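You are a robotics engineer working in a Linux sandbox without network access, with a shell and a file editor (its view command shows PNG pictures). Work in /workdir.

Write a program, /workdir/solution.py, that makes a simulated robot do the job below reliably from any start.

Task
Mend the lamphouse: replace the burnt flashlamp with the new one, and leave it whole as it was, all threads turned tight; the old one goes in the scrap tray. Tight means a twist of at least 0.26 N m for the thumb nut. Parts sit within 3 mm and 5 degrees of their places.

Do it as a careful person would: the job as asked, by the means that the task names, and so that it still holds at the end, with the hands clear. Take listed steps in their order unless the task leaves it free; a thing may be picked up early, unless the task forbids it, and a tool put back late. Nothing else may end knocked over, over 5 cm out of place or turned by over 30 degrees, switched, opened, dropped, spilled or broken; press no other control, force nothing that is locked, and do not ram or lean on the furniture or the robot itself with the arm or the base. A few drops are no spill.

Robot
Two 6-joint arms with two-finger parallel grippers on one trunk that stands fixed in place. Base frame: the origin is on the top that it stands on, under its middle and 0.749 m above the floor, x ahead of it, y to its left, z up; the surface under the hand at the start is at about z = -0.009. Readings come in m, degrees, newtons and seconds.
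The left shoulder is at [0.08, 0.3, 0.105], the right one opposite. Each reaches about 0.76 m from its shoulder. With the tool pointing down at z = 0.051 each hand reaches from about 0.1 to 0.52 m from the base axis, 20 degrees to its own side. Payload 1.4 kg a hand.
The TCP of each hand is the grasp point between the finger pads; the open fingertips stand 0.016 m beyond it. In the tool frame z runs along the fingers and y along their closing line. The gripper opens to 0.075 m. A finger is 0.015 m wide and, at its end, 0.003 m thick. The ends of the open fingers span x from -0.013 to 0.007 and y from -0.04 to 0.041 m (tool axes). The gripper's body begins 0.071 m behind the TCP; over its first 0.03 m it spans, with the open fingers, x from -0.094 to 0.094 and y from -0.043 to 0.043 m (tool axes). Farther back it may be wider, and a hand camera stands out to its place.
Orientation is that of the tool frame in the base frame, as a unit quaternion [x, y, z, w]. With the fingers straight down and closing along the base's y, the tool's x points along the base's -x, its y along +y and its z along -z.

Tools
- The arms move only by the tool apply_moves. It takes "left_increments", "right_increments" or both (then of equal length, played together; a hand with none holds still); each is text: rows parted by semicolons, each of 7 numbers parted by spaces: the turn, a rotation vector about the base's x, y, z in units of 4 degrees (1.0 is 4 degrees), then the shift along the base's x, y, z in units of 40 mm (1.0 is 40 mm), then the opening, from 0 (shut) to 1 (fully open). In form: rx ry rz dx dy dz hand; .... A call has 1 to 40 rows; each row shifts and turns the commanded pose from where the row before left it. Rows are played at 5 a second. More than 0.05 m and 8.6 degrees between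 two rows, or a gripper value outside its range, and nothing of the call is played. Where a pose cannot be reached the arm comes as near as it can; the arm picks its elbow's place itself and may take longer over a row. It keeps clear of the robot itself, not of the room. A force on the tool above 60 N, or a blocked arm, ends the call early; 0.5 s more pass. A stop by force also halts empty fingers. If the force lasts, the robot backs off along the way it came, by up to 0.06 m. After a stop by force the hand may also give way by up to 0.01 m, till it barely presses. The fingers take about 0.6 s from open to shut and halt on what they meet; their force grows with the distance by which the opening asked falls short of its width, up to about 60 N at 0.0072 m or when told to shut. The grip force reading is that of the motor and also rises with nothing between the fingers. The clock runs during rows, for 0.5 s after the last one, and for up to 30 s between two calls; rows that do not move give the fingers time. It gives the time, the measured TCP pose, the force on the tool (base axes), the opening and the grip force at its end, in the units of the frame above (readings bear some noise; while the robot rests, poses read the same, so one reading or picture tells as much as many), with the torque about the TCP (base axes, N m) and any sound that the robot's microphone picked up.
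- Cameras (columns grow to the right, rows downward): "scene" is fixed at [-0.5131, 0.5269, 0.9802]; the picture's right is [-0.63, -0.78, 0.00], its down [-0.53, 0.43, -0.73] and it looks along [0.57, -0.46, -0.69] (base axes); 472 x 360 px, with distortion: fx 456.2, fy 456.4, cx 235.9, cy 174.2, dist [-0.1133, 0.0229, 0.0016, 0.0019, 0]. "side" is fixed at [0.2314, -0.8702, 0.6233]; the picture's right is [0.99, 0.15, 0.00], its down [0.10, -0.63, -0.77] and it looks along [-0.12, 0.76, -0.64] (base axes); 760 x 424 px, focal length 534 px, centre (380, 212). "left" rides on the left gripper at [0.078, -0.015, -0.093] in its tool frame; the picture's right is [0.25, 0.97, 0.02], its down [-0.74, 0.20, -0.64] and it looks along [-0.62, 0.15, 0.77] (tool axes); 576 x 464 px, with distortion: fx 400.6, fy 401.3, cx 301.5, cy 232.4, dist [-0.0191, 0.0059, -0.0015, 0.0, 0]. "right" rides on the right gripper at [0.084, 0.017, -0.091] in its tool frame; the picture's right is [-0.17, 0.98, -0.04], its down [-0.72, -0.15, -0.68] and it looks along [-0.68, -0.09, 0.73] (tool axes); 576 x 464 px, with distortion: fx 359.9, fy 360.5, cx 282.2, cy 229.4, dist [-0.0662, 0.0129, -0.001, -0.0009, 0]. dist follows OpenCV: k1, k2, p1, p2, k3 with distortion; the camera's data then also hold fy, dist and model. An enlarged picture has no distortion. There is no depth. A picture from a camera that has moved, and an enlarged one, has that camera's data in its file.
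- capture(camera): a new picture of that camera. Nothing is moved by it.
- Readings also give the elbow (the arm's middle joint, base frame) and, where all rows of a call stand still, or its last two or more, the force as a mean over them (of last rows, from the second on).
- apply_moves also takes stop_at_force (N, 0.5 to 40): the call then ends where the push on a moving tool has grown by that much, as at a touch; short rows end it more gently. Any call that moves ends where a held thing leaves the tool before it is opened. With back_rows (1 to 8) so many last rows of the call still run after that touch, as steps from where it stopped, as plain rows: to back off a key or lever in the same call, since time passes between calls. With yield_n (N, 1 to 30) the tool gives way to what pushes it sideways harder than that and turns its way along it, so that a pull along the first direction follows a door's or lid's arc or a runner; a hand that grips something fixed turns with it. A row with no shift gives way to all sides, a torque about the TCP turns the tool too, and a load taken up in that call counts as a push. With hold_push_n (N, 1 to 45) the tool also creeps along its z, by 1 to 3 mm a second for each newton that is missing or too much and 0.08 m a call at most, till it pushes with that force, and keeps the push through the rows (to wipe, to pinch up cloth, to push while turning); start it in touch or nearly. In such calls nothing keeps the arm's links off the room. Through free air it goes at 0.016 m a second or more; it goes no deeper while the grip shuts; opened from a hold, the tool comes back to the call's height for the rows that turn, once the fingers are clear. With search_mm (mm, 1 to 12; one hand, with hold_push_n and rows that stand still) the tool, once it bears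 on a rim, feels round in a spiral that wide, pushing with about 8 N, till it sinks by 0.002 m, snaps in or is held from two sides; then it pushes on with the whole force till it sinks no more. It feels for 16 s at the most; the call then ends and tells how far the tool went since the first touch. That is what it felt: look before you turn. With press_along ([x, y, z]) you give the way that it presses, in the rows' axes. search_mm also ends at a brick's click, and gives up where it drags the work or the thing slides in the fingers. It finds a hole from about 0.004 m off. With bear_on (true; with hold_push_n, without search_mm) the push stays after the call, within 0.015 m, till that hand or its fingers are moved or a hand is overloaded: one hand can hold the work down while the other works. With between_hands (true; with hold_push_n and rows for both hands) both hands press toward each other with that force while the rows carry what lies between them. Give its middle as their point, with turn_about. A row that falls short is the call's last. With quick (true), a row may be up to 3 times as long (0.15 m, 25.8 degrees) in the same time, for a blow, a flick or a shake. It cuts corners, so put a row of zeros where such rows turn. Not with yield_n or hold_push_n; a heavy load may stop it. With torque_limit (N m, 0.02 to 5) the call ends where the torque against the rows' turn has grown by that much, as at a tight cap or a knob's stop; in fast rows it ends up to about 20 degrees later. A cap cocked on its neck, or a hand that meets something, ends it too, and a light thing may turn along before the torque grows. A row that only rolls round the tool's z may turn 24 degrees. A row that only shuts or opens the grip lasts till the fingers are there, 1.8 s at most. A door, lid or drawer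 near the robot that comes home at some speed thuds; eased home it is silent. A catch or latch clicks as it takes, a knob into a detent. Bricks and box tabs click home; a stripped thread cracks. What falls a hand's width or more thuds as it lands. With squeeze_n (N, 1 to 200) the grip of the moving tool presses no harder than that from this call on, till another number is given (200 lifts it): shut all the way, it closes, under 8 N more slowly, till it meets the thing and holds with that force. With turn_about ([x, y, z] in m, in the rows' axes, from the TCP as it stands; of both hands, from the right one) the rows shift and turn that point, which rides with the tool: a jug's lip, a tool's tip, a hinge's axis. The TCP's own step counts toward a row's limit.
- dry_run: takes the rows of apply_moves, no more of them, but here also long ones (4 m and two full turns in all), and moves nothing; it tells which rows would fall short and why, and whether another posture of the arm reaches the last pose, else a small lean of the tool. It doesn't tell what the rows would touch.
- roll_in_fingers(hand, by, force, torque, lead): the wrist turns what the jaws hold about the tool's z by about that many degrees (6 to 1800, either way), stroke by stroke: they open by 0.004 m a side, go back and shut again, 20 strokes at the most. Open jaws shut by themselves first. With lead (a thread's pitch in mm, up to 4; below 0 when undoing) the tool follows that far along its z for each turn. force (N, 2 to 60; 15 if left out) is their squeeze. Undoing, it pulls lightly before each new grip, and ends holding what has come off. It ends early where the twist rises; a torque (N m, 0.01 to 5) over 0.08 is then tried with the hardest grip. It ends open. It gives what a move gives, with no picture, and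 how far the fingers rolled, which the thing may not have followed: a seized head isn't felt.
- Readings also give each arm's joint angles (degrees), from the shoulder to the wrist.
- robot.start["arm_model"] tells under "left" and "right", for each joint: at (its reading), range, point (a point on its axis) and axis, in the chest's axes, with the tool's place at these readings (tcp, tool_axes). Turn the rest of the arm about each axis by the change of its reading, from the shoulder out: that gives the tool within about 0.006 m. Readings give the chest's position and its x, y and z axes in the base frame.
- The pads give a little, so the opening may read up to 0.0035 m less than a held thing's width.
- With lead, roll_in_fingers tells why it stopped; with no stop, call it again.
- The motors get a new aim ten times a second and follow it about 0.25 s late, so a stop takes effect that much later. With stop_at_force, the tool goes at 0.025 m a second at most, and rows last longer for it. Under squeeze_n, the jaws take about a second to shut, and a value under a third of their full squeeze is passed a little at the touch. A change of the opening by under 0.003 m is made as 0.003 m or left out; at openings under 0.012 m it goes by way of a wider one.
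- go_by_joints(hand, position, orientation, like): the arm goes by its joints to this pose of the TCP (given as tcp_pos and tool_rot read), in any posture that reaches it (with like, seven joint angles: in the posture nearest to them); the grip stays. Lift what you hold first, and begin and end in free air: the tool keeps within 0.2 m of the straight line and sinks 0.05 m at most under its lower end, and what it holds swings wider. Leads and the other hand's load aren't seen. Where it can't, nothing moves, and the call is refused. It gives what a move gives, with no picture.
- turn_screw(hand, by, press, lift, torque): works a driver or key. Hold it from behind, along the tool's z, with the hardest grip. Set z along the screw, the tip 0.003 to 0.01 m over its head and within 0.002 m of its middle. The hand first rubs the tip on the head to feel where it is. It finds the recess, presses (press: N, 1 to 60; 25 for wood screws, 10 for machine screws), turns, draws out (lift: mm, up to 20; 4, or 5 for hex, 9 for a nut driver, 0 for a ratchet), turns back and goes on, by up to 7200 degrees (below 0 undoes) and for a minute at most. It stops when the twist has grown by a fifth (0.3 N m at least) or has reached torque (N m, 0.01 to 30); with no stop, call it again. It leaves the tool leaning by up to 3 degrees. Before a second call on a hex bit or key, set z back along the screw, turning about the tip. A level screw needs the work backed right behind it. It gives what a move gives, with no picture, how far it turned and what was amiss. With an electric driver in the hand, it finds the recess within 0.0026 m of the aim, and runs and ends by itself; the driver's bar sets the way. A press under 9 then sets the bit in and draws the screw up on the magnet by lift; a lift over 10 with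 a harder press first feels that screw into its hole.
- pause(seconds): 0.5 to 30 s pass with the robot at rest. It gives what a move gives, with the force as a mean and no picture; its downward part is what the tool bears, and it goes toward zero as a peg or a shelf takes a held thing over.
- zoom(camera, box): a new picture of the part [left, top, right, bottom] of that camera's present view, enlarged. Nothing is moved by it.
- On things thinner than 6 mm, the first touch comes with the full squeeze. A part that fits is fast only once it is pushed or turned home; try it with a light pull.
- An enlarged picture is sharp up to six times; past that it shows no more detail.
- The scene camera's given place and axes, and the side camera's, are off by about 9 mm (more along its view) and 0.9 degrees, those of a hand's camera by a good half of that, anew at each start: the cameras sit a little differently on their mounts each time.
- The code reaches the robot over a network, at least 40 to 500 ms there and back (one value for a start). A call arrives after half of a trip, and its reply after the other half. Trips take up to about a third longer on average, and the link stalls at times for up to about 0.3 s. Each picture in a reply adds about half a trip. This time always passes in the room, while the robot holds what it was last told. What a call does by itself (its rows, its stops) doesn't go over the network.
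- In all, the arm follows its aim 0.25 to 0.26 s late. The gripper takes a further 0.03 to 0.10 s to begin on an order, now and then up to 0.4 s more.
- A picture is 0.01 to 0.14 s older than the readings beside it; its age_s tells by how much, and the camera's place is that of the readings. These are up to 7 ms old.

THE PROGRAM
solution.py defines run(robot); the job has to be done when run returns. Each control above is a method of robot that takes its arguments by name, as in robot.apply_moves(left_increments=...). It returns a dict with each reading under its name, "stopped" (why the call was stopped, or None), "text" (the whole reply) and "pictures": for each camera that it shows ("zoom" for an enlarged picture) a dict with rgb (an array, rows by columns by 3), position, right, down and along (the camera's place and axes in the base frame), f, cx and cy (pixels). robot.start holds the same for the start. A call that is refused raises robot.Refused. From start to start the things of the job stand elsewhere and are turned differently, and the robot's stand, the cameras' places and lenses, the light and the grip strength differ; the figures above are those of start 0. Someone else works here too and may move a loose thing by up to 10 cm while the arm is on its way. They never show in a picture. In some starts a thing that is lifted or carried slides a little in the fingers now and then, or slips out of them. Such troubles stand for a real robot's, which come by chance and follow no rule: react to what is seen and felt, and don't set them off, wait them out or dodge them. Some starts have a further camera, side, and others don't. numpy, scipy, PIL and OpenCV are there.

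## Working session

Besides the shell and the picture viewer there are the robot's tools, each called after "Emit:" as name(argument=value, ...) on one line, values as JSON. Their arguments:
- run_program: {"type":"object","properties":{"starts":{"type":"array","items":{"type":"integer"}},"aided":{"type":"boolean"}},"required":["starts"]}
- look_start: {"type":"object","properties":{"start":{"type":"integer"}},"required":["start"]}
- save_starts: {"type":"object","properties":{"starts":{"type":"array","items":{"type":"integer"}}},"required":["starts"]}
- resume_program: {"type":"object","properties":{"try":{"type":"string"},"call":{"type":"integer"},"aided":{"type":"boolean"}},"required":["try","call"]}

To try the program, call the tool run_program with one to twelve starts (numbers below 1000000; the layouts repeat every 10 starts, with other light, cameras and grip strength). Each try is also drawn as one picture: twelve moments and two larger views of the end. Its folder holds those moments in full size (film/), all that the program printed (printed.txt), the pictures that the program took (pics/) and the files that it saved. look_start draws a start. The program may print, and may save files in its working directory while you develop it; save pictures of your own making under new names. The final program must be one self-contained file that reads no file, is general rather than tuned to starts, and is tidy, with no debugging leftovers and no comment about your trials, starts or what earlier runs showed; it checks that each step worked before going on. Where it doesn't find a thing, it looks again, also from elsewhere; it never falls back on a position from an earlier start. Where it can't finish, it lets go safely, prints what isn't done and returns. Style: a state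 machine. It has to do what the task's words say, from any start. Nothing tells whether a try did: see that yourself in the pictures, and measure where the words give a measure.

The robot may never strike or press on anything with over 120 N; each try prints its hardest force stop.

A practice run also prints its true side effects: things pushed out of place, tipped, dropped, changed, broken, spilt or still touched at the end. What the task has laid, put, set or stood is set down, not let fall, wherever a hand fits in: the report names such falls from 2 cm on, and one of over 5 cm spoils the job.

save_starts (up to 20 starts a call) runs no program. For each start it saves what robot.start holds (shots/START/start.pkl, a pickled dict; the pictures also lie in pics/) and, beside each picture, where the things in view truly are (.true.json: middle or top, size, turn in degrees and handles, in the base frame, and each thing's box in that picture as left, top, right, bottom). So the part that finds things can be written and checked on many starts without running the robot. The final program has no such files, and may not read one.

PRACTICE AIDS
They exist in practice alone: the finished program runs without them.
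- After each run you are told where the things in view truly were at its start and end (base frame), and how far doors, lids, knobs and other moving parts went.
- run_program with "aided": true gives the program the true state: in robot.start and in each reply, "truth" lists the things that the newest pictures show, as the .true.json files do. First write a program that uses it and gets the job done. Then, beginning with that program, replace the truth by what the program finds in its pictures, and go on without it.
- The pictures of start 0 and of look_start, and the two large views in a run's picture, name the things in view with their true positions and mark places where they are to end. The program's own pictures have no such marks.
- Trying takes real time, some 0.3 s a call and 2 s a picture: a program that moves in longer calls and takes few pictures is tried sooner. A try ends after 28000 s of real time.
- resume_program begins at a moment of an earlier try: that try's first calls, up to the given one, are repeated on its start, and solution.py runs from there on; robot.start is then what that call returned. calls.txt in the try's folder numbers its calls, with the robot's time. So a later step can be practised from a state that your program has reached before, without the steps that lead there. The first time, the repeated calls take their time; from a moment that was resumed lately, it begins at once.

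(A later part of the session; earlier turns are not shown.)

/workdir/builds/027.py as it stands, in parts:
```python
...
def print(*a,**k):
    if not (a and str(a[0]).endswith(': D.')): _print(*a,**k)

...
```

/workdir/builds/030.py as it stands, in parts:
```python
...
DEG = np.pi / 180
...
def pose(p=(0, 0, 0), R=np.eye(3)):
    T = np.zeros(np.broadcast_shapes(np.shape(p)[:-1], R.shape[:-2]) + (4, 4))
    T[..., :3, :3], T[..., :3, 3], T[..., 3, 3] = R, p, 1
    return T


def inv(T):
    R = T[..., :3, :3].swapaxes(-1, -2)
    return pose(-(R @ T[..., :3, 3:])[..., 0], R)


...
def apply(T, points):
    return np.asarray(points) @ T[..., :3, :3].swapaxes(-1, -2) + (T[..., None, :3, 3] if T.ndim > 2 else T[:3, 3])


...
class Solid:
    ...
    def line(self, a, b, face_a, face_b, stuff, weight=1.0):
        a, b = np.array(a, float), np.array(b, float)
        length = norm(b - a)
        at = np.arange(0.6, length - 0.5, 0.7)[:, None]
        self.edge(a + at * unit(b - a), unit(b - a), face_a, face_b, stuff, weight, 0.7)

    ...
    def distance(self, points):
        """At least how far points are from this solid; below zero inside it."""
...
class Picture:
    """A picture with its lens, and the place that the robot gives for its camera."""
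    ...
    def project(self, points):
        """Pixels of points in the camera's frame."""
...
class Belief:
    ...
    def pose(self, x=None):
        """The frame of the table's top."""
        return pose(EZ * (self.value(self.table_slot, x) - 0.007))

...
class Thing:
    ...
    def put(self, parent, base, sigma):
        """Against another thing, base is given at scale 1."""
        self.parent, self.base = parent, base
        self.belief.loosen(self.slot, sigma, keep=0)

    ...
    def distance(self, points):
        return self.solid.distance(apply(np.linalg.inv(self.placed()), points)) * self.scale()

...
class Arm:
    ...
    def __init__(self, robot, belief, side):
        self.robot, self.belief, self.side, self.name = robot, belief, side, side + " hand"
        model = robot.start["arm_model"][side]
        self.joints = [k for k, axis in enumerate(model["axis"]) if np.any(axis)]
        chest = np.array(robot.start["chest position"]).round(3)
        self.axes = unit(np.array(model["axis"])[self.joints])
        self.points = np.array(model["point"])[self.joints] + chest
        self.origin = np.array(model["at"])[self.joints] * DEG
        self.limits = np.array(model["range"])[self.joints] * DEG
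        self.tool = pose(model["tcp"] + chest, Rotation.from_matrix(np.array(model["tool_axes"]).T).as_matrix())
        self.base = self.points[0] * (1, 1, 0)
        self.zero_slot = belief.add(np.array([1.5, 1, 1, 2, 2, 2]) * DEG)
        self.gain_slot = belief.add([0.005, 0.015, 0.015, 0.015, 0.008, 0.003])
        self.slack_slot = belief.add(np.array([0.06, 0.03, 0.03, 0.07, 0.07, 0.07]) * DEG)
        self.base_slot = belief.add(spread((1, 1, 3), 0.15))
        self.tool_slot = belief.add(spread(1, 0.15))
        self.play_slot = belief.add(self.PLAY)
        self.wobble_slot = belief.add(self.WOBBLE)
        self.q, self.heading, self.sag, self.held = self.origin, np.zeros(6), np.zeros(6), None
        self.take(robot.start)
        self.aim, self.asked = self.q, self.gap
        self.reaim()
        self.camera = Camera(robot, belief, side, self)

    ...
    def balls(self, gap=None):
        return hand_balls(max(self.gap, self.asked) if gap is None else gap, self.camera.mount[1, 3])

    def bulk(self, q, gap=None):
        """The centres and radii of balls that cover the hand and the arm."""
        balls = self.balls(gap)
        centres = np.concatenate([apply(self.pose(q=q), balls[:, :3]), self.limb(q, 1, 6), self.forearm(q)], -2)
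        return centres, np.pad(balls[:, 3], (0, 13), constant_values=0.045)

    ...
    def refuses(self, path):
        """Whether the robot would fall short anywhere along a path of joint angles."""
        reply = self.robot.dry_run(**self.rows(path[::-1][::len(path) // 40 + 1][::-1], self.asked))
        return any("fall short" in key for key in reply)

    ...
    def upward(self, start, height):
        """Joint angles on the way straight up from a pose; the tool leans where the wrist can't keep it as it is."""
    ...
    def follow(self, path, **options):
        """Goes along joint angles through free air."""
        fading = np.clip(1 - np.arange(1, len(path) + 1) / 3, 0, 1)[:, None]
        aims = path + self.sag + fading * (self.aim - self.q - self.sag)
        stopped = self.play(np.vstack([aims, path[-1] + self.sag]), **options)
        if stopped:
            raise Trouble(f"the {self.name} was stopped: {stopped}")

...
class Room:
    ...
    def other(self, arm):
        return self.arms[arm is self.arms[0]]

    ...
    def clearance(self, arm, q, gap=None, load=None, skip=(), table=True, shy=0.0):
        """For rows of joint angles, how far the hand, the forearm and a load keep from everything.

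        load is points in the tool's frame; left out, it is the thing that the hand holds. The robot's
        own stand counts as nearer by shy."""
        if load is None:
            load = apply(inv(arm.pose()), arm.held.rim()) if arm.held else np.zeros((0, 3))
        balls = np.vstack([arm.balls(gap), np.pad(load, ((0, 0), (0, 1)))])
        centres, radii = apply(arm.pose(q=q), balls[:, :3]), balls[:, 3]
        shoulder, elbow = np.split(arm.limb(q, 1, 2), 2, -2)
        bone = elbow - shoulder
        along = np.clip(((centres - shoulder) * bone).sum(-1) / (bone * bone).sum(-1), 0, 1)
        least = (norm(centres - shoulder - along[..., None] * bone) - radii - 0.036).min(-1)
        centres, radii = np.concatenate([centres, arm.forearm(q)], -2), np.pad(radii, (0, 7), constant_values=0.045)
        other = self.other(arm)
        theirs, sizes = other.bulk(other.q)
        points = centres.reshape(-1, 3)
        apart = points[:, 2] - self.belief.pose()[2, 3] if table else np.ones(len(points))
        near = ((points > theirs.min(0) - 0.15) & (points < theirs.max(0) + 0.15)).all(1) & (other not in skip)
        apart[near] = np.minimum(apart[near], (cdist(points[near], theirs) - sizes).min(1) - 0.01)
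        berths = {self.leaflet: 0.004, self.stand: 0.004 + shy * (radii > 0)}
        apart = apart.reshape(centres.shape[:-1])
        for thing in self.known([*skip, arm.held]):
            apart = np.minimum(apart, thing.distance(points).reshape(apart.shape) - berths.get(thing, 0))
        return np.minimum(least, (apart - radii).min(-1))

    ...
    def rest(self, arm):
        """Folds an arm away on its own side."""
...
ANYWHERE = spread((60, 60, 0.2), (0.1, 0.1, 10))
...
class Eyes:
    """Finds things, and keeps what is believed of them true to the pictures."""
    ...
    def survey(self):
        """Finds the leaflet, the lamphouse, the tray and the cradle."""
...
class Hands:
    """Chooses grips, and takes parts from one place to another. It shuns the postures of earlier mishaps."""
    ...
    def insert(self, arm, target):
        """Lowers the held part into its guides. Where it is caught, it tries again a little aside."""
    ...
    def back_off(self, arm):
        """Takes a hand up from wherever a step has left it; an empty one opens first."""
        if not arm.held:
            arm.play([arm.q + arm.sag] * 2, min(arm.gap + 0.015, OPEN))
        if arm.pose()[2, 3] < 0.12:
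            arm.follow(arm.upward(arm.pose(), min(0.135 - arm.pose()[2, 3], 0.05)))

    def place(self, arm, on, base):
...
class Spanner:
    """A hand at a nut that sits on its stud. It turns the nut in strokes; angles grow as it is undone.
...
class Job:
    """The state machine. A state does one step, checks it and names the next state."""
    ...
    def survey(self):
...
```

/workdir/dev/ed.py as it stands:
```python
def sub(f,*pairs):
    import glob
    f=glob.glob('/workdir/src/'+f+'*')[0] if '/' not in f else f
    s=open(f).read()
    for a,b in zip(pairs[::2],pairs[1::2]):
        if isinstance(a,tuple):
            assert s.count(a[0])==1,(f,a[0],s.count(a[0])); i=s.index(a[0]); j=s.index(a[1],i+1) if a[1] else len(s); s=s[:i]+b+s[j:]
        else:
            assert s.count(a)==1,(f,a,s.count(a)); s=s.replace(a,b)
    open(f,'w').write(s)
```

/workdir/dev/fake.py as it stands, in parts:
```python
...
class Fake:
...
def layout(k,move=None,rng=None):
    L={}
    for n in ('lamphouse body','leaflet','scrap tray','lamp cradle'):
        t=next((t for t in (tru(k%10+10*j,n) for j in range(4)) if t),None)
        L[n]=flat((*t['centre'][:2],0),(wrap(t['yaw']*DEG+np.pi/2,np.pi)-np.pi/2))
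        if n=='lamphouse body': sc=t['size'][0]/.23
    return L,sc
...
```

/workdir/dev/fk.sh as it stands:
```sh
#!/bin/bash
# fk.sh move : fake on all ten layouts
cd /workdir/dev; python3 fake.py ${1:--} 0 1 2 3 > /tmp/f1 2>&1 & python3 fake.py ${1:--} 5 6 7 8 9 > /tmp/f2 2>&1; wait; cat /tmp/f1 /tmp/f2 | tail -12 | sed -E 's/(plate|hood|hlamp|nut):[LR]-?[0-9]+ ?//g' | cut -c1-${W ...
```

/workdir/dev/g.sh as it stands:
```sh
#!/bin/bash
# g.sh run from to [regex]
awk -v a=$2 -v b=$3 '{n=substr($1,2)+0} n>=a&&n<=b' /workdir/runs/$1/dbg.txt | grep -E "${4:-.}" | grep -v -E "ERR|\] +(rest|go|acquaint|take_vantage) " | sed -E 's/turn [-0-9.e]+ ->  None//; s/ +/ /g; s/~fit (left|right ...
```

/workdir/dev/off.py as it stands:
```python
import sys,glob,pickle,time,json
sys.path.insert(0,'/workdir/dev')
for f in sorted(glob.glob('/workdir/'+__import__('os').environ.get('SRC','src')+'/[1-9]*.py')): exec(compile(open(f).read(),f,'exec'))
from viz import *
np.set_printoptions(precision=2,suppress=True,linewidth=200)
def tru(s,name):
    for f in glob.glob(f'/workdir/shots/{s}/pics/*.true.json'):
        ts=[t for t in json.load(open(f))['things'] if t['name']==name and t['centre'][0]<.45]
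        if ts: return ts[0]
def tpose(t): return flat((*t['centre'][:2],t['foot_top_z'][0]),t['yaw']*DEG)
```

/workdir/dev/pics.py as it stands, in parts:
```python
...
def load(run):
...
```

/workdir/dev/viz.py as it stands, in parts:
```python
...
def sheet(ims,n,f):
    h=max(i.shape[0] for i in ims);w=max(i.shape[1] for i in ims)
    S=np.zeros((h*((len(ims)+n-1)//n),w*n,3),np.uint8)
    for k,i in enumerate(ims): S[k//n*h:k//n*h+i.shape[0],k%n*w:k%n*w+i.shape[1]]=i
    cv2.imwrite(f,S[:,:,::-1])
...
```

```bash
cd /workdir && cat dev/tr.py dev/tt.py; grep -n "=====\|TROUBLE\|braced\|alone" runs/022_start63/dbg.txt | tail -22 | cut -c1-140
```

```text
# python3 dev/tr.py run... : truth jumps of things that no hand is near, troubles, odd replies
import sys,glob,pickle,re,numpy as np
N=('lamphouse body','lamp cradle','scrap tray','leaflet','new flashlamp','burnt flashlamp','reflector hood','clamp plate','thumb nut')
for run in [r for a in sys.argv[1:] for r in sorted(glob.glob('/workdir/runs/'+a))]:
    L=pickle.load(open(run+'/log.pkl','rb')); D=open(run+'/dbg.txt').read().splitlines(); n0=int(re.match(r'\[(\d+)',D[0]).group(1)); n0=0 if n0<=5 else n0
    ev=[]; last={}; st={}
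    for n,(nm,kw,r) in enumerate(L):
        st.update(r)
        hands=[np.array(st[s+'_tcp_pos']) for s in('left','right')]
        for name in N:
            ts=[t for t in r.get('truth',[]) if t['name']==name and t['centre'][0]<.52]
            if name=='thumb nut' and len(ts)<2: ts=[]
            for i,t in enumerate(ts):
                c=np.array(t['centre']); near=min(np.linalg.norm(c-h) for h in hands); k=(name,i)
                if k in last:
                    c0,y0,near0=last[k]; dy=(t['yaw']-y0+180)%360-180; big=name in N[:4]
                    if np.linalg.norm(c-c0)>(.008 if big else .012) or (big and abs(dy)>4):
                        if big or min(near,near0)>.13: ev.append((n+n0,f'MOVE {name} {c0*1000}->{c*1000} dyaw {dy:.0f} hand {near*1000:.0f}'))
                    else: last[k]=(c0,y0,near); continue
                last[k]=(c,t['yaw'],near)
    s=''
    for l in D:
        m=re.match(r'\[(\d+) (\d+)s\] *(.*)',l)
        if m and '=====' in l: s+=f" {m.group(3).split()[1]}@{m.group(1)}"
        elif m and re.match('TROUBLE|!|REFUSED|Traceback',m.group(3)): ev.append((int(m.group(1)),m.group(3)[:130]))
    print('##',run.split('/')[-1],s)
    for n,e in sorted(ev)[:16]: print('  ',n,e)
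# python3 dev/tt.py run name from to : truth of a thing whenever it changes
import sys,pickle,re,numpy as np
run='/workdir/runs/'+sys.argv[1]; L=pickle.load(open(run+'/log.pkl','rb')); n0=int(re.match(r'\[(\d+)',open(run+'/dbg.txt').read()).group(1)); n0=0 if n0<=5 else n0; seen=[]; st={}
for n,(nm,kw,r) in enumerate(L,n0):
    st.update(r)
    if int(sys.argv[3])<=n<=int(sys.argv[4]):
        ts=[(tuple(int(round(x*1000)) for x in t['centre']),t['yaw'],t['tilt']) for t in r.get('truth',[]) if sys.argv[2] in t['name'] and 'centre' in t]
        new=[t for t in ts if t not in seen[-3:]]
        if new: print(n,*new,'gaps %.1f %.1f'%(st['left_finger_gap']*1000,st['right_finger_gap']*1000)); seen+=new
363:[345 502s] ===== 7 lay the burnt flashlamp in the scrap tray failures 0 scale 1.072
391:[388 557s] ===== 8 fit the new flashlamp failures 0 scale 1.071
442:[444 629s] ===== 9 fit the reflector hood failures 0 scale 1.072
484:[490 688s] ===== 10 fit the clamp plate failures 0 scale 1.072
538:[536 749s] ===== 11 screw on the first thumb nut failures 0 scale 1.072
576:[573 797s] alone ->  left 300..560
631:[633 902s] ===== 12 screw on the second thumb nut failures 0 scale 1.072
673:[673 947s] alone ->  left 275..520
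731:[740 1063s] ===== 13 draw the second thumb nut snug failures 0 scale 1.073
732:[740 1063s] alone ->  left 280..520
792:[800 1133s] ===== 14 tighten the first thumb nut failures 0 scale 1.073
793:[800 1133s] alone ->  left 300..560
855:[855 1202s]  TROUBLE the lamphouse turns along with the first thumb nut
857:[855 1202s] ===== 14 tighten the first thumb nut failures 1 scale 1.073
906:[887 1252s] braced second_thumb_nut ->  left 450..510
932:[912 1282s] ===== 15 tighten the second thumb nut failures 0 scale 1.072
948:[927 1308s] braced first_thumb_nut ->  right 75..120
983:[956 1354s] ===== 16 try both thumb nuts again failures 0 scale 1.072
1003:[973 1384s] braced second_thumb_nut ->  left 450..510
1041:[1013 1437s] braced first_thumb_nut ->  right 80..120
1076:[1041 1483s] ===== 17 look the work over failures 0 scale 1.072
1102:[1057 1508s] ===== 18 take the hands away failures 0 scale 1.072
```

```bash
cd /workdir && for r in 022_start63 022_start64 022_start65 022_start67 020_start57 020_start58; do echo "## $r"; python3 dev/tt.py $r "lamphouse body" 0 3000 | awk '{printf "%s:%s%s%s ", $1,$2,$3,$5}' | tr -d '()'; echo; done; bash dev/g.sh 022_start63 835 1041 "^[^~]*$" | grep -v "settle\|approach\|straddle\|release" | head -70
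```

```text
## 022_start63
0:160,123,-100.0, 74:160,123,-99.0, 621:159,123,-99.0, 722:159,123,-100.0, 735:158,123,-100.0, 771:159,123,-100.0, 854:147,125,-107.0, 898:148,125,-107.0, 900:150,125,-109.0, 988:152,125,-111.0, 
## 022_start64
15:217,112,-97.0, 89:217,111,-97.0, 573:217,112,-96.0, 579:216,112,-96.0, 642:216,112,-97.0, 670:215,112,-97.0, 676:214,112,-97.0, 720:214,112,-98.0, 725:213,112,-98.0, 734:214,112,-98.0, 755:213,112,-99.0, 756:213,113,-99.0, 773:213,113,-98.0, 788:214,113,-99.0, 809:213,113,-100.0, 811:210,113,-103.0, 813:211,113,-103.0, 890:210,113,-104.0, 892:209,113,-104.0, 894:208,113,-105.0, 896:207,113,-105.0, 898:206,113,-106.0, 986:205,113,-106.0, 988:204,113,-107.0, 
## 022_start65
0:186,88,-91.0, 120:185,88,-92.0, 132:184,88,-92.0, 157:183,87,-92.0, 165:183,87,-93.0, 771:183,88,-92.0, 789:183,88,-91.0, 795:184,89,-91.0, 800:183,89,-91.0, 928:182,89,-91.0, 967:182,89,-92.0, 1059:179,89,-93.0, 1063:179,89,-94.0, 1083:179,90,-94.0, 1086:179,92,-96.0, 1088:180,94,-98.0, 
## 022_start67
0:135,62,-102.0, 133:135,62,-103.0, 611:134,62,-102.0, 624:134,63,-102.0, 702:133,63,-102.0, 710:133,63,-103.0, 736:132,63,-103.0, 862:132,63,-104.0, 864:133,63,-104.0, 884:133,63,-105.0, 887:136,63,-107.0, 889:135,63,-107.0, 918:136,62,-107.0, 921:135,63,-108.0, 949:135,62,-108.0, 961:136,62,-108.0, 
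## 020_start57
0:135,62,-102.0, 114:135,62,-103.0, 553:134,62,-102.0, 578:134,63,-102.0, 650:133,63,-102.0, 675:133,63,-103.0, 680:132,63,-103.0, 784:132,64,-103.0, 804:126,65,-108.0, 823:125,65,-108.0, 836:126,65,-109.0, 921:128,64,-111.0, 
## 020_start58
0:207,40,-103.0, 64:207,40,-104.0, 114:207,41,-104.0, 158:207,41,-103.0, 568:206,41,-103.0, 593:206,42,-103.0, 606:206,42,-102.0, 666:205,42,-102.0, 672:205,42,-103.0, 711:205,43,-103.0, 729:204,43,-103.0, 779:204,42,-103.0, 792:205,42,-103.0, 858:206,42,-103.0, 859:206,42,-104.0, 864:207,42,-105.0, 869:208,42,-106.0, 952:208,43,-106.0, 955:208,43,-107.0, 959:207,43,-107.0, 968:206,43,-108.0, 972:206,44,-108.0, 985:205,44,-109.0, 1079:204,45,-110.0, 1081:201,46,-112.0, 
[839] clasp L first_thumb_nut -> gap 28.1 of 29.4
[840] angle 548 h 0.39 tw 0.01 (0.09 0.15) gap 28.1 off [-0.4 -0. -0.3 0.1 -0.2] F [0 3 2]
[841] angle 536 h 0.36 tw -0.01 (0.05 0.13) gap 28.1 off [-0.8 -0.1 -0.3 0.1 -0.2] F [ 1 -1 2]
[842] angle 524 h 0.33 tw 0.02 (0.05 0.19) gap 28.1 off [-0.8 0.1 -0.1 -0. -0.1] F [ 0 -1 1]
[843] angle 512 h 0.29 tw 0.05 (0.06 0.26) gap 28.1 off [-0.6 0.1 -0.2 -0. 0. ] F [2 1 2]
[844] angle 500 h 0.26 tw 0.01 (0.04 0.20) gap 28.1 off [-0.4 0.1 -0.1 -0.1 -0.1] F [2 2 4]
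[845] angle 488 h 0.23 tw 0.04 (0.07 0.23) gap 28.1 off [-0.5 0.1 -0.1 -0.1 -0.1] F [ 2 -2 -1]
[846] angle 476 h 0.19 tw 0.01 (0.06 0.19) gap 28.1 off [-0.4 0.1 -0.1 -0.1 -0.2] F [-1 -1 -1]
[847] angle 464 h 0.16 tw -0.00 (0.04 0.19) gap 28.1 off [-0.2 0.1 -0.2 -0.1 -0.2] F [0 0 1]
[848] angle 452 h 0.13 tw 0.02 (0.05 0.22) gap 28.1 off [-0. 0. -0.2 -0.1 -0.4] F [ 1 -4 3]
[849] angle 440 h 0.09 tw 0.01 (0.07 0.19) gap 28.1 off [ 0.1 0.1 -0.2 -0.2 -0.3] F [1 1 2]
[850] angle 428 h 0.06 tw 0.02 (0.04 0.23) gap 28.1 off [-0. 0.1 -0.1 -0.1 -0.3] F [-2 -2 1]
[851] angle 416 h 0.03 tw 0.11 (0.16 0.29) gap 28.1 off [ 0.1 -0. -0.1 -0.1 -0.2] F [ 0 1 -2]
[852] angle 411 h 0.01 tw 0.74 (0.87 0.85) gap 28.1 off [ 0.1 -0.2 -0.1 -0.1 -0.2] F [2 1 2]
[854] angle 406 h 0.00 tw 0.53 (0.60 0.70) gap 28.1 off [-1. -1.1 -0.6 -0.1 -0.2] F [ 0 0 -1]
[855] TROUBLE the lamphouse turns along with the first thumb nut
[855] ===== 14 tighten the first thumb nut failures 1 scale 1.073
[855] back_off L
[857] back_off R
[861] inspect R lamphouse
[866] inspect R lamphouse
[871] inspect R lamphouse
[887] clasp R second_thumb_nut -> gap 26.7 of 29.4
[887] braced second_thumb_nut -> left 450..510
[887] draw_to 0.42
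[897] clasp L first_thumb_nut -> gap 28.1 of 29.4
[898] turn -0.08727 0 -> None angle 505 h 0.00 tw 0.59 (0.65 0.67) gap 28.1 off [ 0.1 0. 0.8 0. -0.2] F [0 3 2]
[900] angle 500 h -0.00 tw 1.02 (1.08 1.11) gap 28.1 off [-3.2 -2.5 0.9 -0.1 -0.1] F [-2 -1 0]
[912] let_go -> -0.0005461 
[912] let_go -> -0.0004325 
[912] ===== 15 tighten the second thumb nut failures 0 scale 1.072
[927] clasp L first_thumb_nut -> gap 27.3 of 29.4
[927] braced first_thumb_nut -> right 75..120
[927] draw_to 0.42
[941] clasp R second_thumb_nut -> gap 28.1 of 29.4
[942] turn -0.08727 0 -> None angle 115 h 0.00 tw 0.53 (0.51 0.69) gap 28.1 off [-0.2 0.7 2.1 -0.1 0. ] F [0 0 1]
[944] angle 110 h 0.00 tw 0.65 (0.62 0.83) gap 28.1 off [-0.4 0.6 1.5 -0.2 -0. ] F [1 0 2]
[956] let_go -> -0.0006265 
[956] let_go -> -0.0003616 
[956] ===== 16 try both thumb nuts again failures 0 scale 1.072
[973] clasp R second_thumb_nut -> gap 27.3 of 29.4
[973] braced second_thumb_nut -> left 450..510
[973] draw_to 0.42
[985] clasp L first_thumb_nut -> gap 28.1 of 29.4
[986] turn -0.08727 0 -> None angle 505 h 0.00 tw 0.58 (0.65 0.65) gap 28.1 off [-0.5 -0.2 0.5 -0. -0.1] F [-1 3 2]
[988] angle 500 h 0.00 tw 1.04 (1.11 1.13) gap 28.1 off [-4. -2.7 0.7 0.2 -0.2] F [0 2 1]
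[1000] let_go -> -0.0004929 
[1000] let_go -> -0.000453 
[1013] clasp L first_thumb_nut -> gap 28.1 of 29.4
[1013] braced first_thumb_nut -> right 80..120
[1013] draw_to 0.42
[1026] clasp R second_thumb_nut -> gap 27.5 of 29.4
[1027] turn -0.08727 0 -> None angle 115 h 0.00 tw 0.52 (0.54 0.66) gap 27.5 off [0.2 0.7 2. 0. 0.2] F [2 3 3]
[1029] angle 110 h 0.00 tw 0.59 (0.58 0.74) gap 27.5 off [ 1. 0.3 1.9 -0.1 0.1] F [1 0 0]
[1041] let_go -> -0.0005675 
[1041] let_go -> -0.0004035 
[1041] ===== 17 look the work over failures 0 scale 1.072
[1041] refind R burnt_flashlamp
[1041] inspect R burnt_flashlamp
```

```bash
cd /workdir && cat dev/fake.py && time SLIP=1 W=400 bash dev/fk.sh
```

```text
# kinematic fake: no physics, eyes replaced by truth; tests planning only
from off import *
import traceback,os,off
if os.environ.get('HOOKS'): os.environ['DBG']='/tmp/fakedbg'; exec(open('/workdir/dev/hooks.py').read(),off.__dict__)
class Fake:
    class Refused(Exception): pass
    def __init__(s,k): s.start=pickle.load(open(f'/workdir/shots/{k}/start.pkl','rb')); s.t=0; s.calls=0; s.last=s.start
    def capture(s,camera): return {'pictures':s.start['pictures']}
    def go_by_joints(s,**k): return s.start
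def layout(k,move=None,rng=None):
    L={}
    for n in ('lamphouse body','leaflet','scrap tray','lamp cradle'):
        t=next((t for t in (tru(k%10+10*j,n) for j in range(4)) if t),None)
        L[n]=flat((*t['centre'][:2],0),(wrap(t['yaw']*DEG+np.pi/2,np.pi)-np.pi/2))
        if n=='lamphouse body': sc=t['size'][0]/.23
    return L,sc
def trial(k,move=None,seed=0,verbose=True):
    rb=Fake(k); job=Job(rb); R=job.room; B=R.belief; L,sc=layout(k); B.x[R.body.size]=sc-1; B.random=np.random.default_rng(seed); rng=B.random
    stats={'minclear':1,'rows':0}; paths=[]; notes=[]
    def play(self,aims,gaps=None,**o):
        aims=self.within_limits(np.array(aims),.6*DEG); gaps=np.broadcast_to(self.asked if gaps is None else gaps,len(aims))
        T=self.read_pose(np.vstack([self.aim,aims])); d=offset(T[:-1],T[1:]); f=3 if o.get('quick') else 1
        assert norm(d[:,:3]).max()<.05*f and norm(d[:,3:]).max()<8.6*DEG*f,(norm(d[:,:3]).max(),norm(d[:,3:]).max()/DEG)
        paths.append(T[:,:3,3]); self.aim=self.q=aims[-1]; self.asked=gaps[-1]; self.gap=self.asked if self.asked else self.wide; self.solid=finger_shape(self.gap); rb.t+=.2*len(aims)+.7
    Arm.reaim=lambda s:setattr(s,"adrift",False); Arm.play=play; Arm.refuses=lambda s,p:False; Arm.wide=0
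    def clasp(s,arm,part): arm.wide=part.width*sc; arm.grip(0)
    Hands.clasp=clasp
    def td(arm,target): arm.move(target); return 0
    Hands.touch_down=staticmethod(td)
    Spanner.twist=lambda s,readings=1: (s.height()<1e-5)*.6
    Eyes.look=lambda s,*a,**k: True
    def glance(s,arm): s.bare=R.outside(CHART,R.things)<0 if hasattr(R,"outside") else R.among_things()
    Eyes.glance=glance; Eyes.measure_fingers=lambda s,a:None
    View.__init__=lambda s,*a:None
    ov=Eyes.__dict__.get('_ov',Eyes.overview); Eyes._ov=ov
    Eyes.overview=lambda s: ov(s)[:0]
    names={R.body:'lamphouse body',R.leaflet:'leaflet',R.tray:'scrap tray',R.cradle:'lamp cradle'}
    def spot(s,views,thing,wrong=()):
        thing.put(B,L[names[thing]],ANYWHERE)
        if thing is R.cradle and move:
            th=getattr(R,move); b0=th.base
            for _ in range(100):
                th.base=pose(rot(EZ*rng.uniform(0,TURN))[0]*rng.uniform(.06,.1))@b0@spin(EZ,rng.uniform(-.3,.3))
                if all(o.distance(th.rim()).min()>.015 for o in R.known(R.pile(th))) and th.base[0,3]>.1: break
            else: th.base=b0
        return True
    Eyes.spot=spot
    go=Room.__dict__.get('_go',Room.go); Room._go=go
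    rt=Room.__dict__.get('_rt',Room.route); Room._rt=rt
    def route(s,arm,goal,margin):
        t0=time.time(); p=rt(s,arm,goal,margin); c=s.clearance(arm,p).min(); stats['minclear']=min(stats['minclear'],c); stats['rows']+=len(p)
        if c<.004 or time.time()-t0>2 or len(p)>60: notes.append('route %s c=%.0f rows=%d %.1fs'%(arm.side,c*1000,len(p),time.time()-t0))
        return p
    Room.route=route
    pk=Hands.__dict__.get('_pk',Hands.pick); Hands._pk=pk
    def pick(s,arm,part,turn,hold): notes.append('%s:%s%.0f'%(part.name.split()[-1][-5:],arm.side[0].upper(),np.arcsin(hold[2,0])/DEG)); pk(s,arm,part,turn,hold)
    Hands.pick=pick
    un=Spanner.__dict__.get('_un',Spanner.undo); Spanner._un=un
    def undo(s): notes.append('stroke%s%.0f'%(s.arm.side[0].upper(),(s.high-s.low)/DEG)); un(s)
    Spanner.undo=undo
    br=Spanner.__dict__.get('_br',Spanner.braced); Spanner._br=br
    def brace(s,n):
        br(s,n)
        if not s.helper: return s
        a,ra=s.arm.bulk(s.arm.solve(s.tool(np.linspace(s.low,s.high,9))),.04); b,rb_=s.helper.arm.bulk(s.helper.arm.q)
        notes.append('brace%s%.0f/%.0fmm'%(s.arm.side[0].upper(),(s.high-s.low)/DEG,min((cdist(x,b)-rb_-ra[:,None]).min() for x in a)/MM))
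        return s
    Spanner.braced=brace; R.slippery=bool(os.environ.get('SLIP'))
    t0=time.time(); im=np.full((325,650,3),255,np.uint8); px=lambda p:np.int32(np.stack([(.65-p[...,1])*500,(.55-p[...,0])*500],-1)); ok='ok'
    def snap():
        im[cv2.resize(job.eyes.bare[::-1,::-1].astype(np.uint8),(650,325))>0]=225
        for th in R.known([R.stand]): cv2.polylines(im,[cv2.convexHull(px(th.rim()))],True,(0,0,0))
        for a in R.arms: cv2.circle(im,tuple(px(a.base).tolist()),20,(0,0,0))
    for name,f in job.STATES:
        try: f(job,R)
        except Trouble as e: ok='FAIL %s: %s'%(name,e); snap(); break
        if 'scrap' in name: snap()
    for p in paths: cv2.polylines(im,[px(p)],False,(255,120,120))
    cv2.putText(im,f'{k} {move}',(3,14),0,.5,(0,0,200))
    print(k,move,seed,ok,'sim %.0fs cpu %.0fs'%(rb.t,time.time()-t0),'clear %.0f'%(stats['minclear']*1000),'rows',stats['rows'],' '.join(notes),flush=True)
    return im
if __name__=='__main__':
    mv=None if sys.argv[1]=='-' else sys.argv[1]
    sheet([trial(k%40,mv,k) for k in map(int,sys.argv[2:])],3,'/workdir/view/m.png')
0 None 0 ok sim 1093s cpu 43s clear 12 rows 1608 braceL55/57mm braceR55/47mm strokeR250 strokeL210 braceR55/47mm braceL65/44mm braceR55/47mm braceL60/51mm braceR55/47mm
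1 None 1 ok sim 936s cpu 32s clear 7 rows 1279 braceL55/37mm strokeL255 strokeL260 braceL85/38mm braceL85/38mm
2 None 2 ok sim 1133s cpu 51s clear 7 rows 1770 braceL55/60mm braceR85/55mm strokeR250 strokeL190 route left c=14 rows=25 2.3s braceR60/48mm braceL50/57mm braceR60/48mm braceL50/58mm braceR60/48mm
3 None 3 ok sim 1099s cpu 44s clear 9 rows 1592 braceL65/38mm braceR55/54mm strokeL200 strokeL260 braceR55/54mm braceL50/48mm braceR55/54mm braceL50/49mm braceR55/54mm
5 None 5 ok sim 1090s cpu 46s clear 9 rows 1581 braceL50/42mm braceR60/29mm strokeL240 strokeL250 route right c=9 rows=31 3.5s route right c=15 rows=30 3.6s braceR50/36mm braceL50/40mm braceR50/36mm braceL50/40mm braceR50/36mm
6 None 6 ok sim 1074s cpu 44s clear 7 rows 1570 braceL60/57mm braceR60/51mm strokeL240 strokeL250 braceR65/51mm braceL60/44mm braceR60/51mm braceL60/44mm braceR60/51mm
7 None 7 ok sim 1102s cpu 39s clear 0 rows 1563 braceL55/50mm braceR85/34mm strokeL185 route left c=0 rows=14 0.5s strokeL255 braceR50/45mm braceL55/50mm braceR60/45mm braceL55/50mm braceR60/45mm
8 None 8 ok sim 1114s cpu 45s clear 8 rows 1591 braceL55/53mm braceR40/48mm strokeL235 strokeL245 route right c=8 rows=35 2.4s route right c=15 rows=30 2.1s braceR40/48mm braceL55/53mm braceR40/48mm braceL55/53mm braceR40/48mm
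9 None 9 ok sim 1089s cpu 35s clear 11 rows 1612 braceL75/56mm braceR55/54mm strokeL245 strokeL250 braceR55/54mm braceL60/58mm braceR55/54mm braceL60/59mm braceR55/54mm
real	3m31.805s
user	6m24.084s
sys	0m0.926s
```

```bash
cd /workdir && cat dev/off.py | head -30; cat runs/029_start91/printed.txt | cut -c1-400 | head -20; cat builds/029.py 2>/dev/null | head -5; tail -50 runs/028_start91/calls.txt | cut -c1-150 | head -36
```

```text
import sys,glob,pickle,time,json
sys.path.insert(0,'/workdir/dev')
for f in sorted(glob.glob('/workdir/'+__import__('os').environ.get('SRC','src')+'/[1-9]*.py')): exec(compile(open(f).read(),f,'exec'))
from viz import *
np.set_printoptions(precision=2,suppress=True,linewidth=200)
def tru(s,name):
    for f in glob.glob(f'/workdir/shots/{s}/pics/*.true.json'):
        ts=[t for t in json.load(open(f))['things'] if t['name']==name and t['centre'][0]<.45]
        if ts: return ts[0]
def tpose(t): return flat((*t['centre'][:2],t['foot_top_z'][0]),t['yaw']*DEG)
time_s: 1713.2
left_tcp_pos: [0.154, 0.4633, 0.1632]
left_tool_rot: [-0.501, 0.866, 0.006, -0.004]
left_force: [0.0, -1.5, 0.3]
left_ft_torque: [0.02, 0.03, 0.03]
left_finger_gap: 0.0406
left_grasp_force: 0.1
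left_joint angles: [-59.6, -8.1, 0.0, 103.4, 84.7, 90.8, 0.6]
left_elbow: [0.051, 0.285, 0.3659]
right_tcp_pos: [0.1363, 0.1838, 0.1107]
right_tool_rot: [0.996, -0.024, -0.019, -0.078]
right_force: [-0.1, -1.9, -0.9]
right_ft_torque: [-0.01, 0.0, -0.06]
right_finger_gap: 0.04
right_grasp_force: 0.1
right_joint angles: [85.3, 44.1, 0.0, 47.0, 80.0, 87.4, -91.7]
right_elbow: [0.077, -0.097, 0.2951]
right hand out of reach, approached as far as the arm can: row 2 (row 2: the arm would meet the other arm; short by 0.009 m and 3.0 degrees)
right joints allow a turn about the tool's z of: [0.0, -20.0]
chest position: [-0.0, -0.0, 0.105]
1001 1658.0 s apply_moves
1002 1660.2 s apply_moves
1003 1660.7 s capture
1004 1662.1 s dry_run
1005 1667.1 s apply_moves
1006 1668.3 s go_by_joints
1007 1669.7 s dry_run
1008 1678.7 s apply_moves
1009 1680.3 s apply_moves
1010 1681.5 s go_by_joints
1011 1682.0 s capture
1012 1683.2 s capture
1013 1684.2 s dry_run
1014 1688.2 s apply_moves
1015 1689.3 s go_by_joints
1016 1689.8 s capture
1017 1690.8 s capture
1018 1692.0 s dry_run
1019 1698.2 s apply_moves
1020 1699.4 s go_by_joints
1021 1699.9 s capture
1022 1700.9 s capture
1023 1702.1 s dry_run
1024 1709.6 s apply_moves
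1025 1710.8 s go_by_joints
1026 1711.3 s capture
1027 1713.2 s apply_moves
1028 1714.6 s apply_moves
1029 1716.1 s apply_moves
1030 1717.3 s apply_moves
1031 1718.7 s apply_moves
1032 1720.1 s apply_moves
1033 1721.3 s apply_moves
1034 1722.7 s apply_moves
1035 1724.2 s apply_moves
1036 1725.4 s apply_moves
```

```bash
cd /workdir/dev && cat > /tmp/a.py <<'E'
import sys; sys.path.insert(0,'/workdir/dev')
from fake import *
rb=Fake(1); job=Job(rb); R=job.room; L,Rr=R.arms
L.q=np.array([-59.6,-8.1,103.4,84.7,90.8,.6])*DEG; Rr.q=np.array([85.3,44.1,47,80,87.4,-91.7])*DEG
print(L.points,L.axes,L.limits/DEG)
print(Rr.pose())
a,ra=Rr.bulk(Rr.q,.04); b,rb_=L.bulk(L.q,.04)
D=cdist(a,b)-ra[:,None]-rb_
for i in np.argsort(D.min(1))[:6]: print(i,Rr.balls(.04)[i]*1000 if i<len(Rr.balls()) else '',a[i]*1000,D[i].argmin()-len(L.balls()),b[D[i].argmin()]*1000,D[i].min()*1000,'stand',(R.stand.distance(a[i:i+1])-ra[i])*1000)
print(R.clearance(Rr,Rr.q[None],.04))
E
python3 /tmp/a.py; cd ..; grep -h "other arm" runs/*/dbg.txt | cut -c1-200 | head -20;  grep -l "other arm" runs/*/dbg.txt
```

```text
[[0.06 0.3  0.06]
 [0.08 0.3  0.1 ]
 [0.1  0.3  0.37]
 [0.35 0.3  0.37]
 [0.39 0.3  0.29]
 [0.35 0.3  0.26]] [[ 0.    0.   -1.  ]
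 [ 0.01  1.    0.  ]
 [ 0.01  1.    0.  ]
 [ 0.01  1.    0.  ]
 [ 1.   -0.01 -0.01]
 [ 0.01  0.01  1.  ]] [[-148.  173.]
 [ -88.  118.]
 [   2.  175.]
 [ -88.   88.]
 [   2.  178.]
 [-118.  118.]]
[[ 1.   -0.05 -0.03  0.14]
 [-0.05 -0.99  0.16  0.18]
 [-0.04 -0.16 -0.99  0.11]
 [ 0.    0.    0.    1.  ]]
50  [100.94 198.62 282.91] 4 [ 55.12 291.56 314.13] 18.225866845148182 stand [97.91]
28 [-75. -22. -80.  28.] [ 65.13 195.41 199.59] 2 [ 62.6  304.42 209.57] 36.487841585896675 stand [34.39]
13 [-93. -32. -58.  17.] [ 46.95 209.56 180.17] 2 [ 62.6  304.42 209.57] 38.53009385844079 stand [33.05]
12 [-62. -32. -56.  17.] [ 77.83 208.47 176.93] 2 [ 62.6  304.42 209.57] 40.47811197883992 stand [35.05]
30 [-42. -22. -80.  28.] [ 98.07 193.92 198.25] 2 [ 62.6  304.42 209.57] 43.60298232290702 stand [42.28]
11 [-32. -32. -56.  17.] [107.77 207.12 175.72] 2 [ 62.6  304.42 209.57] 50.49083926209756 stand [45.58]
[0.01]
```

```bash
cd /workdir && cat > /tmp/a.py <<'E'
import glob,json,collections
seen=collections.defaultdict(dict)
for s in range(40):
    for f in glob.glob(f'/workdir/shots/{s}/pics/*.true.json'):
        for t in json.load(open(f))['things']:
            if 'centre' in t and t.get('foot_top_z',[0,0])[1]>.09:
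                seen[s%10][(t['name'],round(t['centre'][1],1))]=([round(x,2) for x in t['centre']],[round(x,2) for x in t['size']],t['yaw'])
for k in sorted(seen):
    for n,v in seen[k].items(): print(k,n[0],v)
E
python3 /tmp/a.py
```

```text
0 leaflet ([0.38, -0.07, 0.12], [0.42, 0.19, 0.27], -81.0)
0 leaflet ([0.57, 0.01, 0.12], [0.42, 0.19, 0.27], 99.0)
1 leaflet ([0.58, 0.18, 0.12], [0.42, 0.19, 0.27], 78.0)
2 leaflet ([0.35, -0.03, 0.13], [0.42, 0.19, 0.27], -81.0)
2 leaflet ([0.54, 0.05, 0.13], [0.42, 0.19, 0.27], 99.0)
3 thumb nut ([0.17, 0.21, 0.08], [0.03, 0.03, 0.02], 171.0)
3 leaflet ([0.59, 0.12, 0.13], [0.42, 0.19, 0.27], 79.0)
5 leaflet ([0.58, 0.13, 0.13], [0.42, 0.19, 0.27], 88.0)
6 leaflet ([0.6, 0.1, 0.13], [0.42, 0.19, 0.27], 79.0)
7 leaflet ([0.57, 0.11, 0.12], [0.42, 0.19, 0.27], 89.0)
8 leaflet ([0.38, 0.04, 0.13], [0.42, 0.19, 0.27], -96.0)
8 leaflet ([0.58, 0.08, 0.13], [0.42, 0.19, 0.27], 84.0)
9 leaflet ([0.6, 0.13, 0.13], [0.42, 0.19, 0.27], 75.0)
```

```bash
cd /workdir && rm -f view/m.png && cat > /tmp/a.py <<'E'
import sys; sys.path.insert(0,'/workdir/dev')
from off import *
ims=[]
for s in range(10):
    st=pickle.load(open(f'/workdir/shots/{s}/start.pkl','rb')); d=st['pictures']['scene']; P=Picture(d); im=d['rgb'].copy()
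    for sy in (-1,1):
        for p in ((.22,.575),(.175,.5)):
            px=P.project(apply(inv(P.given),np.array([(p[0],sy*p[1],0),(p[0],sy*p[1],.25 if p[0]>.2 else .15)]))).astype(int)
            cv2.line(im,tuple(px[0].tolist()),tuple(px[1].tolist()),(255,0,255),1)
    ims.append(im)
sheet(ims,4,'/workdir/view/m.png')
E
python3 /tmp/a.py
```

```text
(no output)
```

View /workdir/view/m.png

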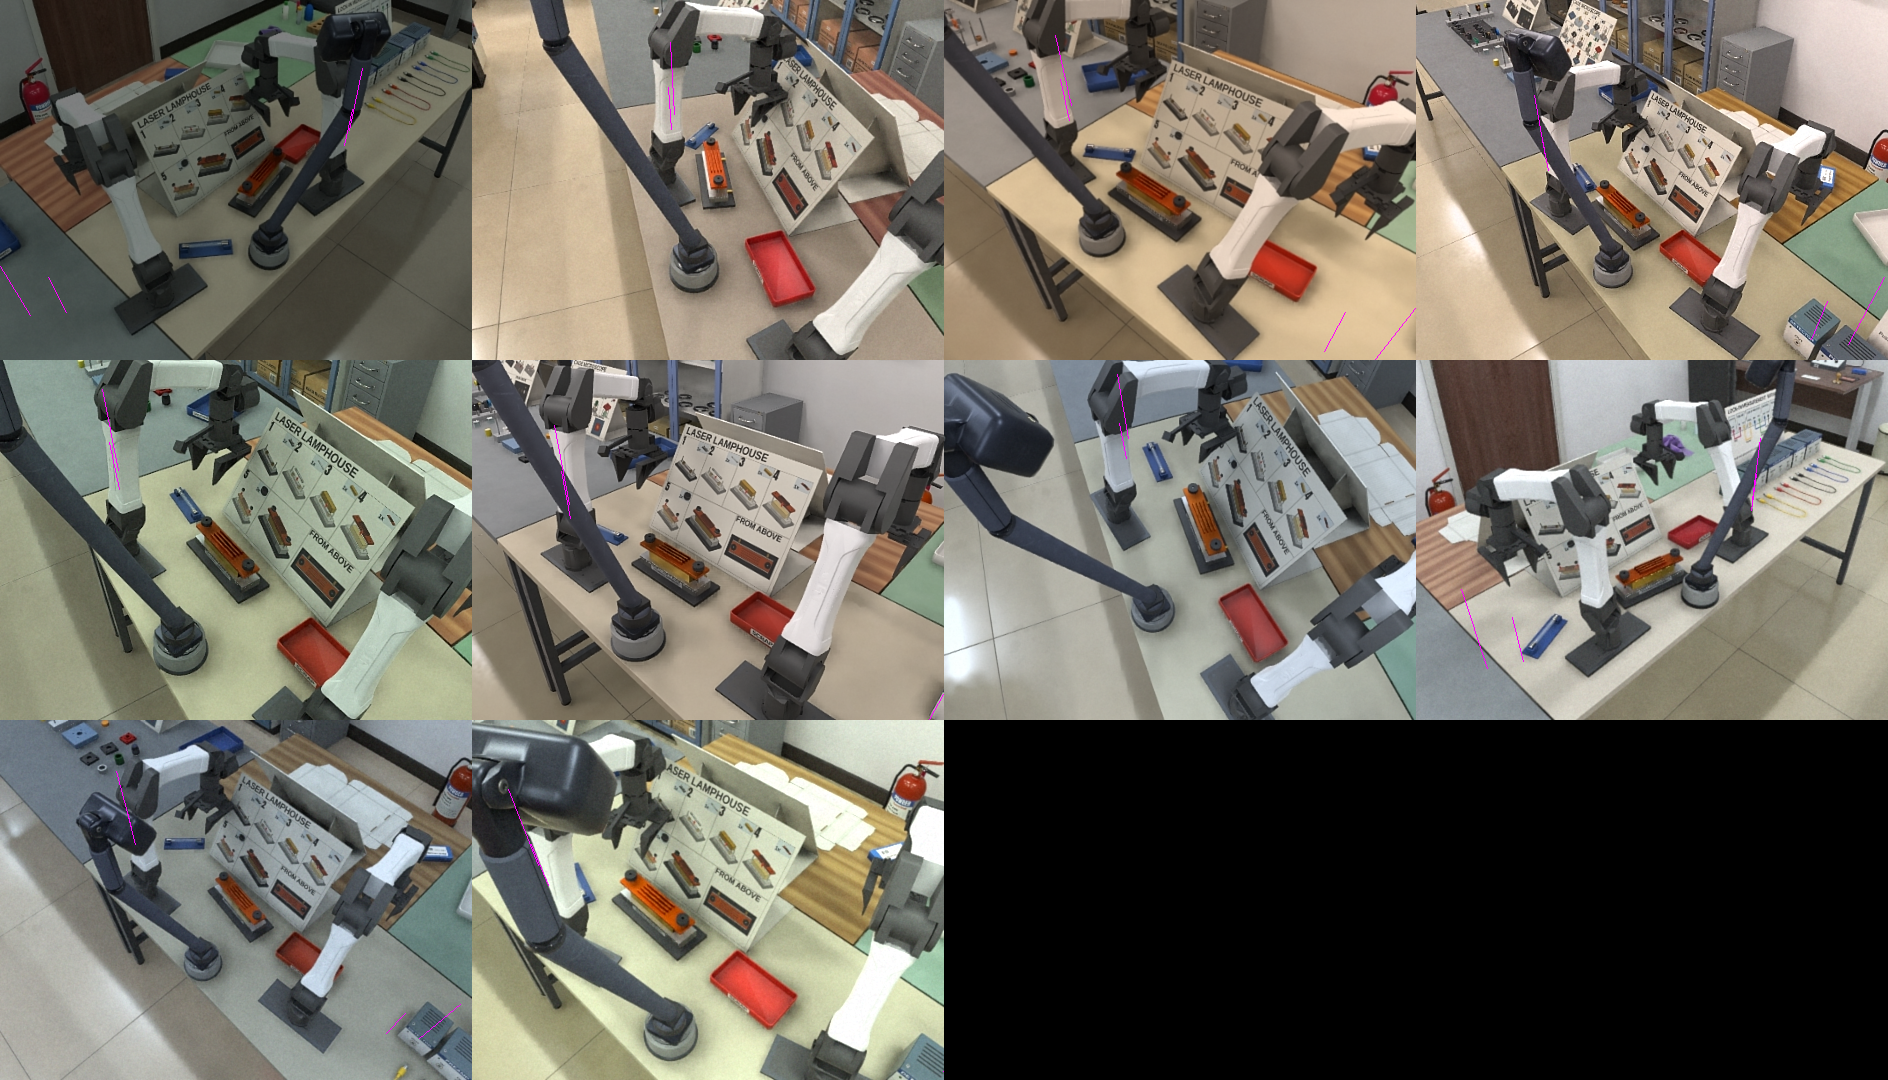

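```bash
cd /workdir && cat > /tmp/e.py <<'E'
exec(open('/workdir/dev/ed.py').read())
sub('50',"return centres, np.pad(balls[:, 3], (0, 13), constant_values=0.045)","return centres, np.concatenate([balls[:, 3], np.full(6, 0.06), np.full(7, 0.045)])",
"        self.zero_slot =","        self.folded = np.array([-60 * np.sign(self.base[1]), -8, 103, 85, 90, 0]) * DEG\n        self.zero_slot =")
sub('60',"own stand counts as nearer by shy.","own stand counts as nearer by shy. The other arm, if it is skipped, counts as folded away.",
"other.bulk(other.q)","other.bulk(other.folded if other in skip else other.q)",
".all(1) & (other not in skip)",".all(1)")
sub('80',"""            arm.follow(arm.upward(arm.pose(), min(0.135 - arm.pose()[2, 3], 0.05)))
""","""            path = arm.upward(arm.pose(), min(0.135 - arm.pose()[2, 3], 0.05))
            if arm.refuses(path):
                self.room.rest(arm)
            else:
                arm.follow(path)
""")
E
python3 /tmp/e.py; cd dev; cat > /tmp/a.py <<'E'
import sys; sys.path.insert(0,'/workdir/dev')
from fake import *
def setup(k):
    rb=Fake(k); job=Job(rb); R=job.room; B=R.belief; L,sc=layout(k); B.x[R.body.size]=sc-1
    Eyes.survey=lambda s:None; Hands.book=lambda s,p:None; job.survey()
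    for t,n in {R.body:'lamphouse body',R.leaflet:'leaflet',R.tray:'scrap tray',R.cradle:'lamp cradle'}.items(): t.put(B,L[n],ANYWHERE)
    return job
if __name__=='__main__':
  for k in (1,):
    job=setup(k); R=job.room; b0=R.body.base; print(b0)
    for d in ((0,0),(0,-.02),(0,-.04),(0,-.06),(.02,-.04)):
        R.body.base=pose((*d,0))@b0
        for nut in R.nuts:
            s=Spanner(job.hands,nut)
            for a in R.arms: print(d,nut.name[:3],a.side[0],''.join('.' if not np.isfinite(c) else str(min(int(c),9)) for c in s.costs[a]))
E
cp /tmp/a.py t23.py; python3 t23.py
```

```text
[[-0.37  0.93  0.    0.18]
 [-0.93 -0.37  0.    0.24]
 [ 0.    0.    1.    0.  ]
 [ 0.    0.    0.    1.  ]]
(0, 0) fir l 00000000000000...................000000000000000000000122221100000000000
(0, 0) fir r ........................................................................
(0, 0) sec l 00....................00000000000000000000000000000000000000000000000000
(0, 0) sec r ..........................4.............................................
(0, -0.02) fir l 000000000000....................0000000000000000000011222210000000000000
(0, -0.02) fir r ........................................................................
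(0, -0.02) sec l 0....................000000000000000000000000000000000000000000000000000
(0, -0.02) sec r ....................4432222.......................4322222...............
(0, -0.04) fir l 00000000000...................000000000000000000000112221000000000000000
(0, -0.04) fir r ........................................................................
(0, -0.04) sec l .....................000000000000011122222111000000000000000000000000000
(0, -0.04) sec r ...............322211111111.......................111111111112..........
(0, -0.06) fir l 000000000....................0000000000000000000000111100000000000000000
(0, -0.06) fir r ........................................................................
(0, -0.06) sec l .....................0000000012239............3221000000000000000000000.
(0, -0.06) sec r ......111111111111111111112.......................111111111111111111111.
(0.02, -0.04) fir l 00000000000....................00000000000000000000000000000000000000000
(0.02, -0.04) fir r ........................................................................
(0.02, -0.04) sec l 0.....................00000000000011111110000000000000000000000000000000
(0.02, -0.04) sec r ................2211111111........................1111111122............
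```

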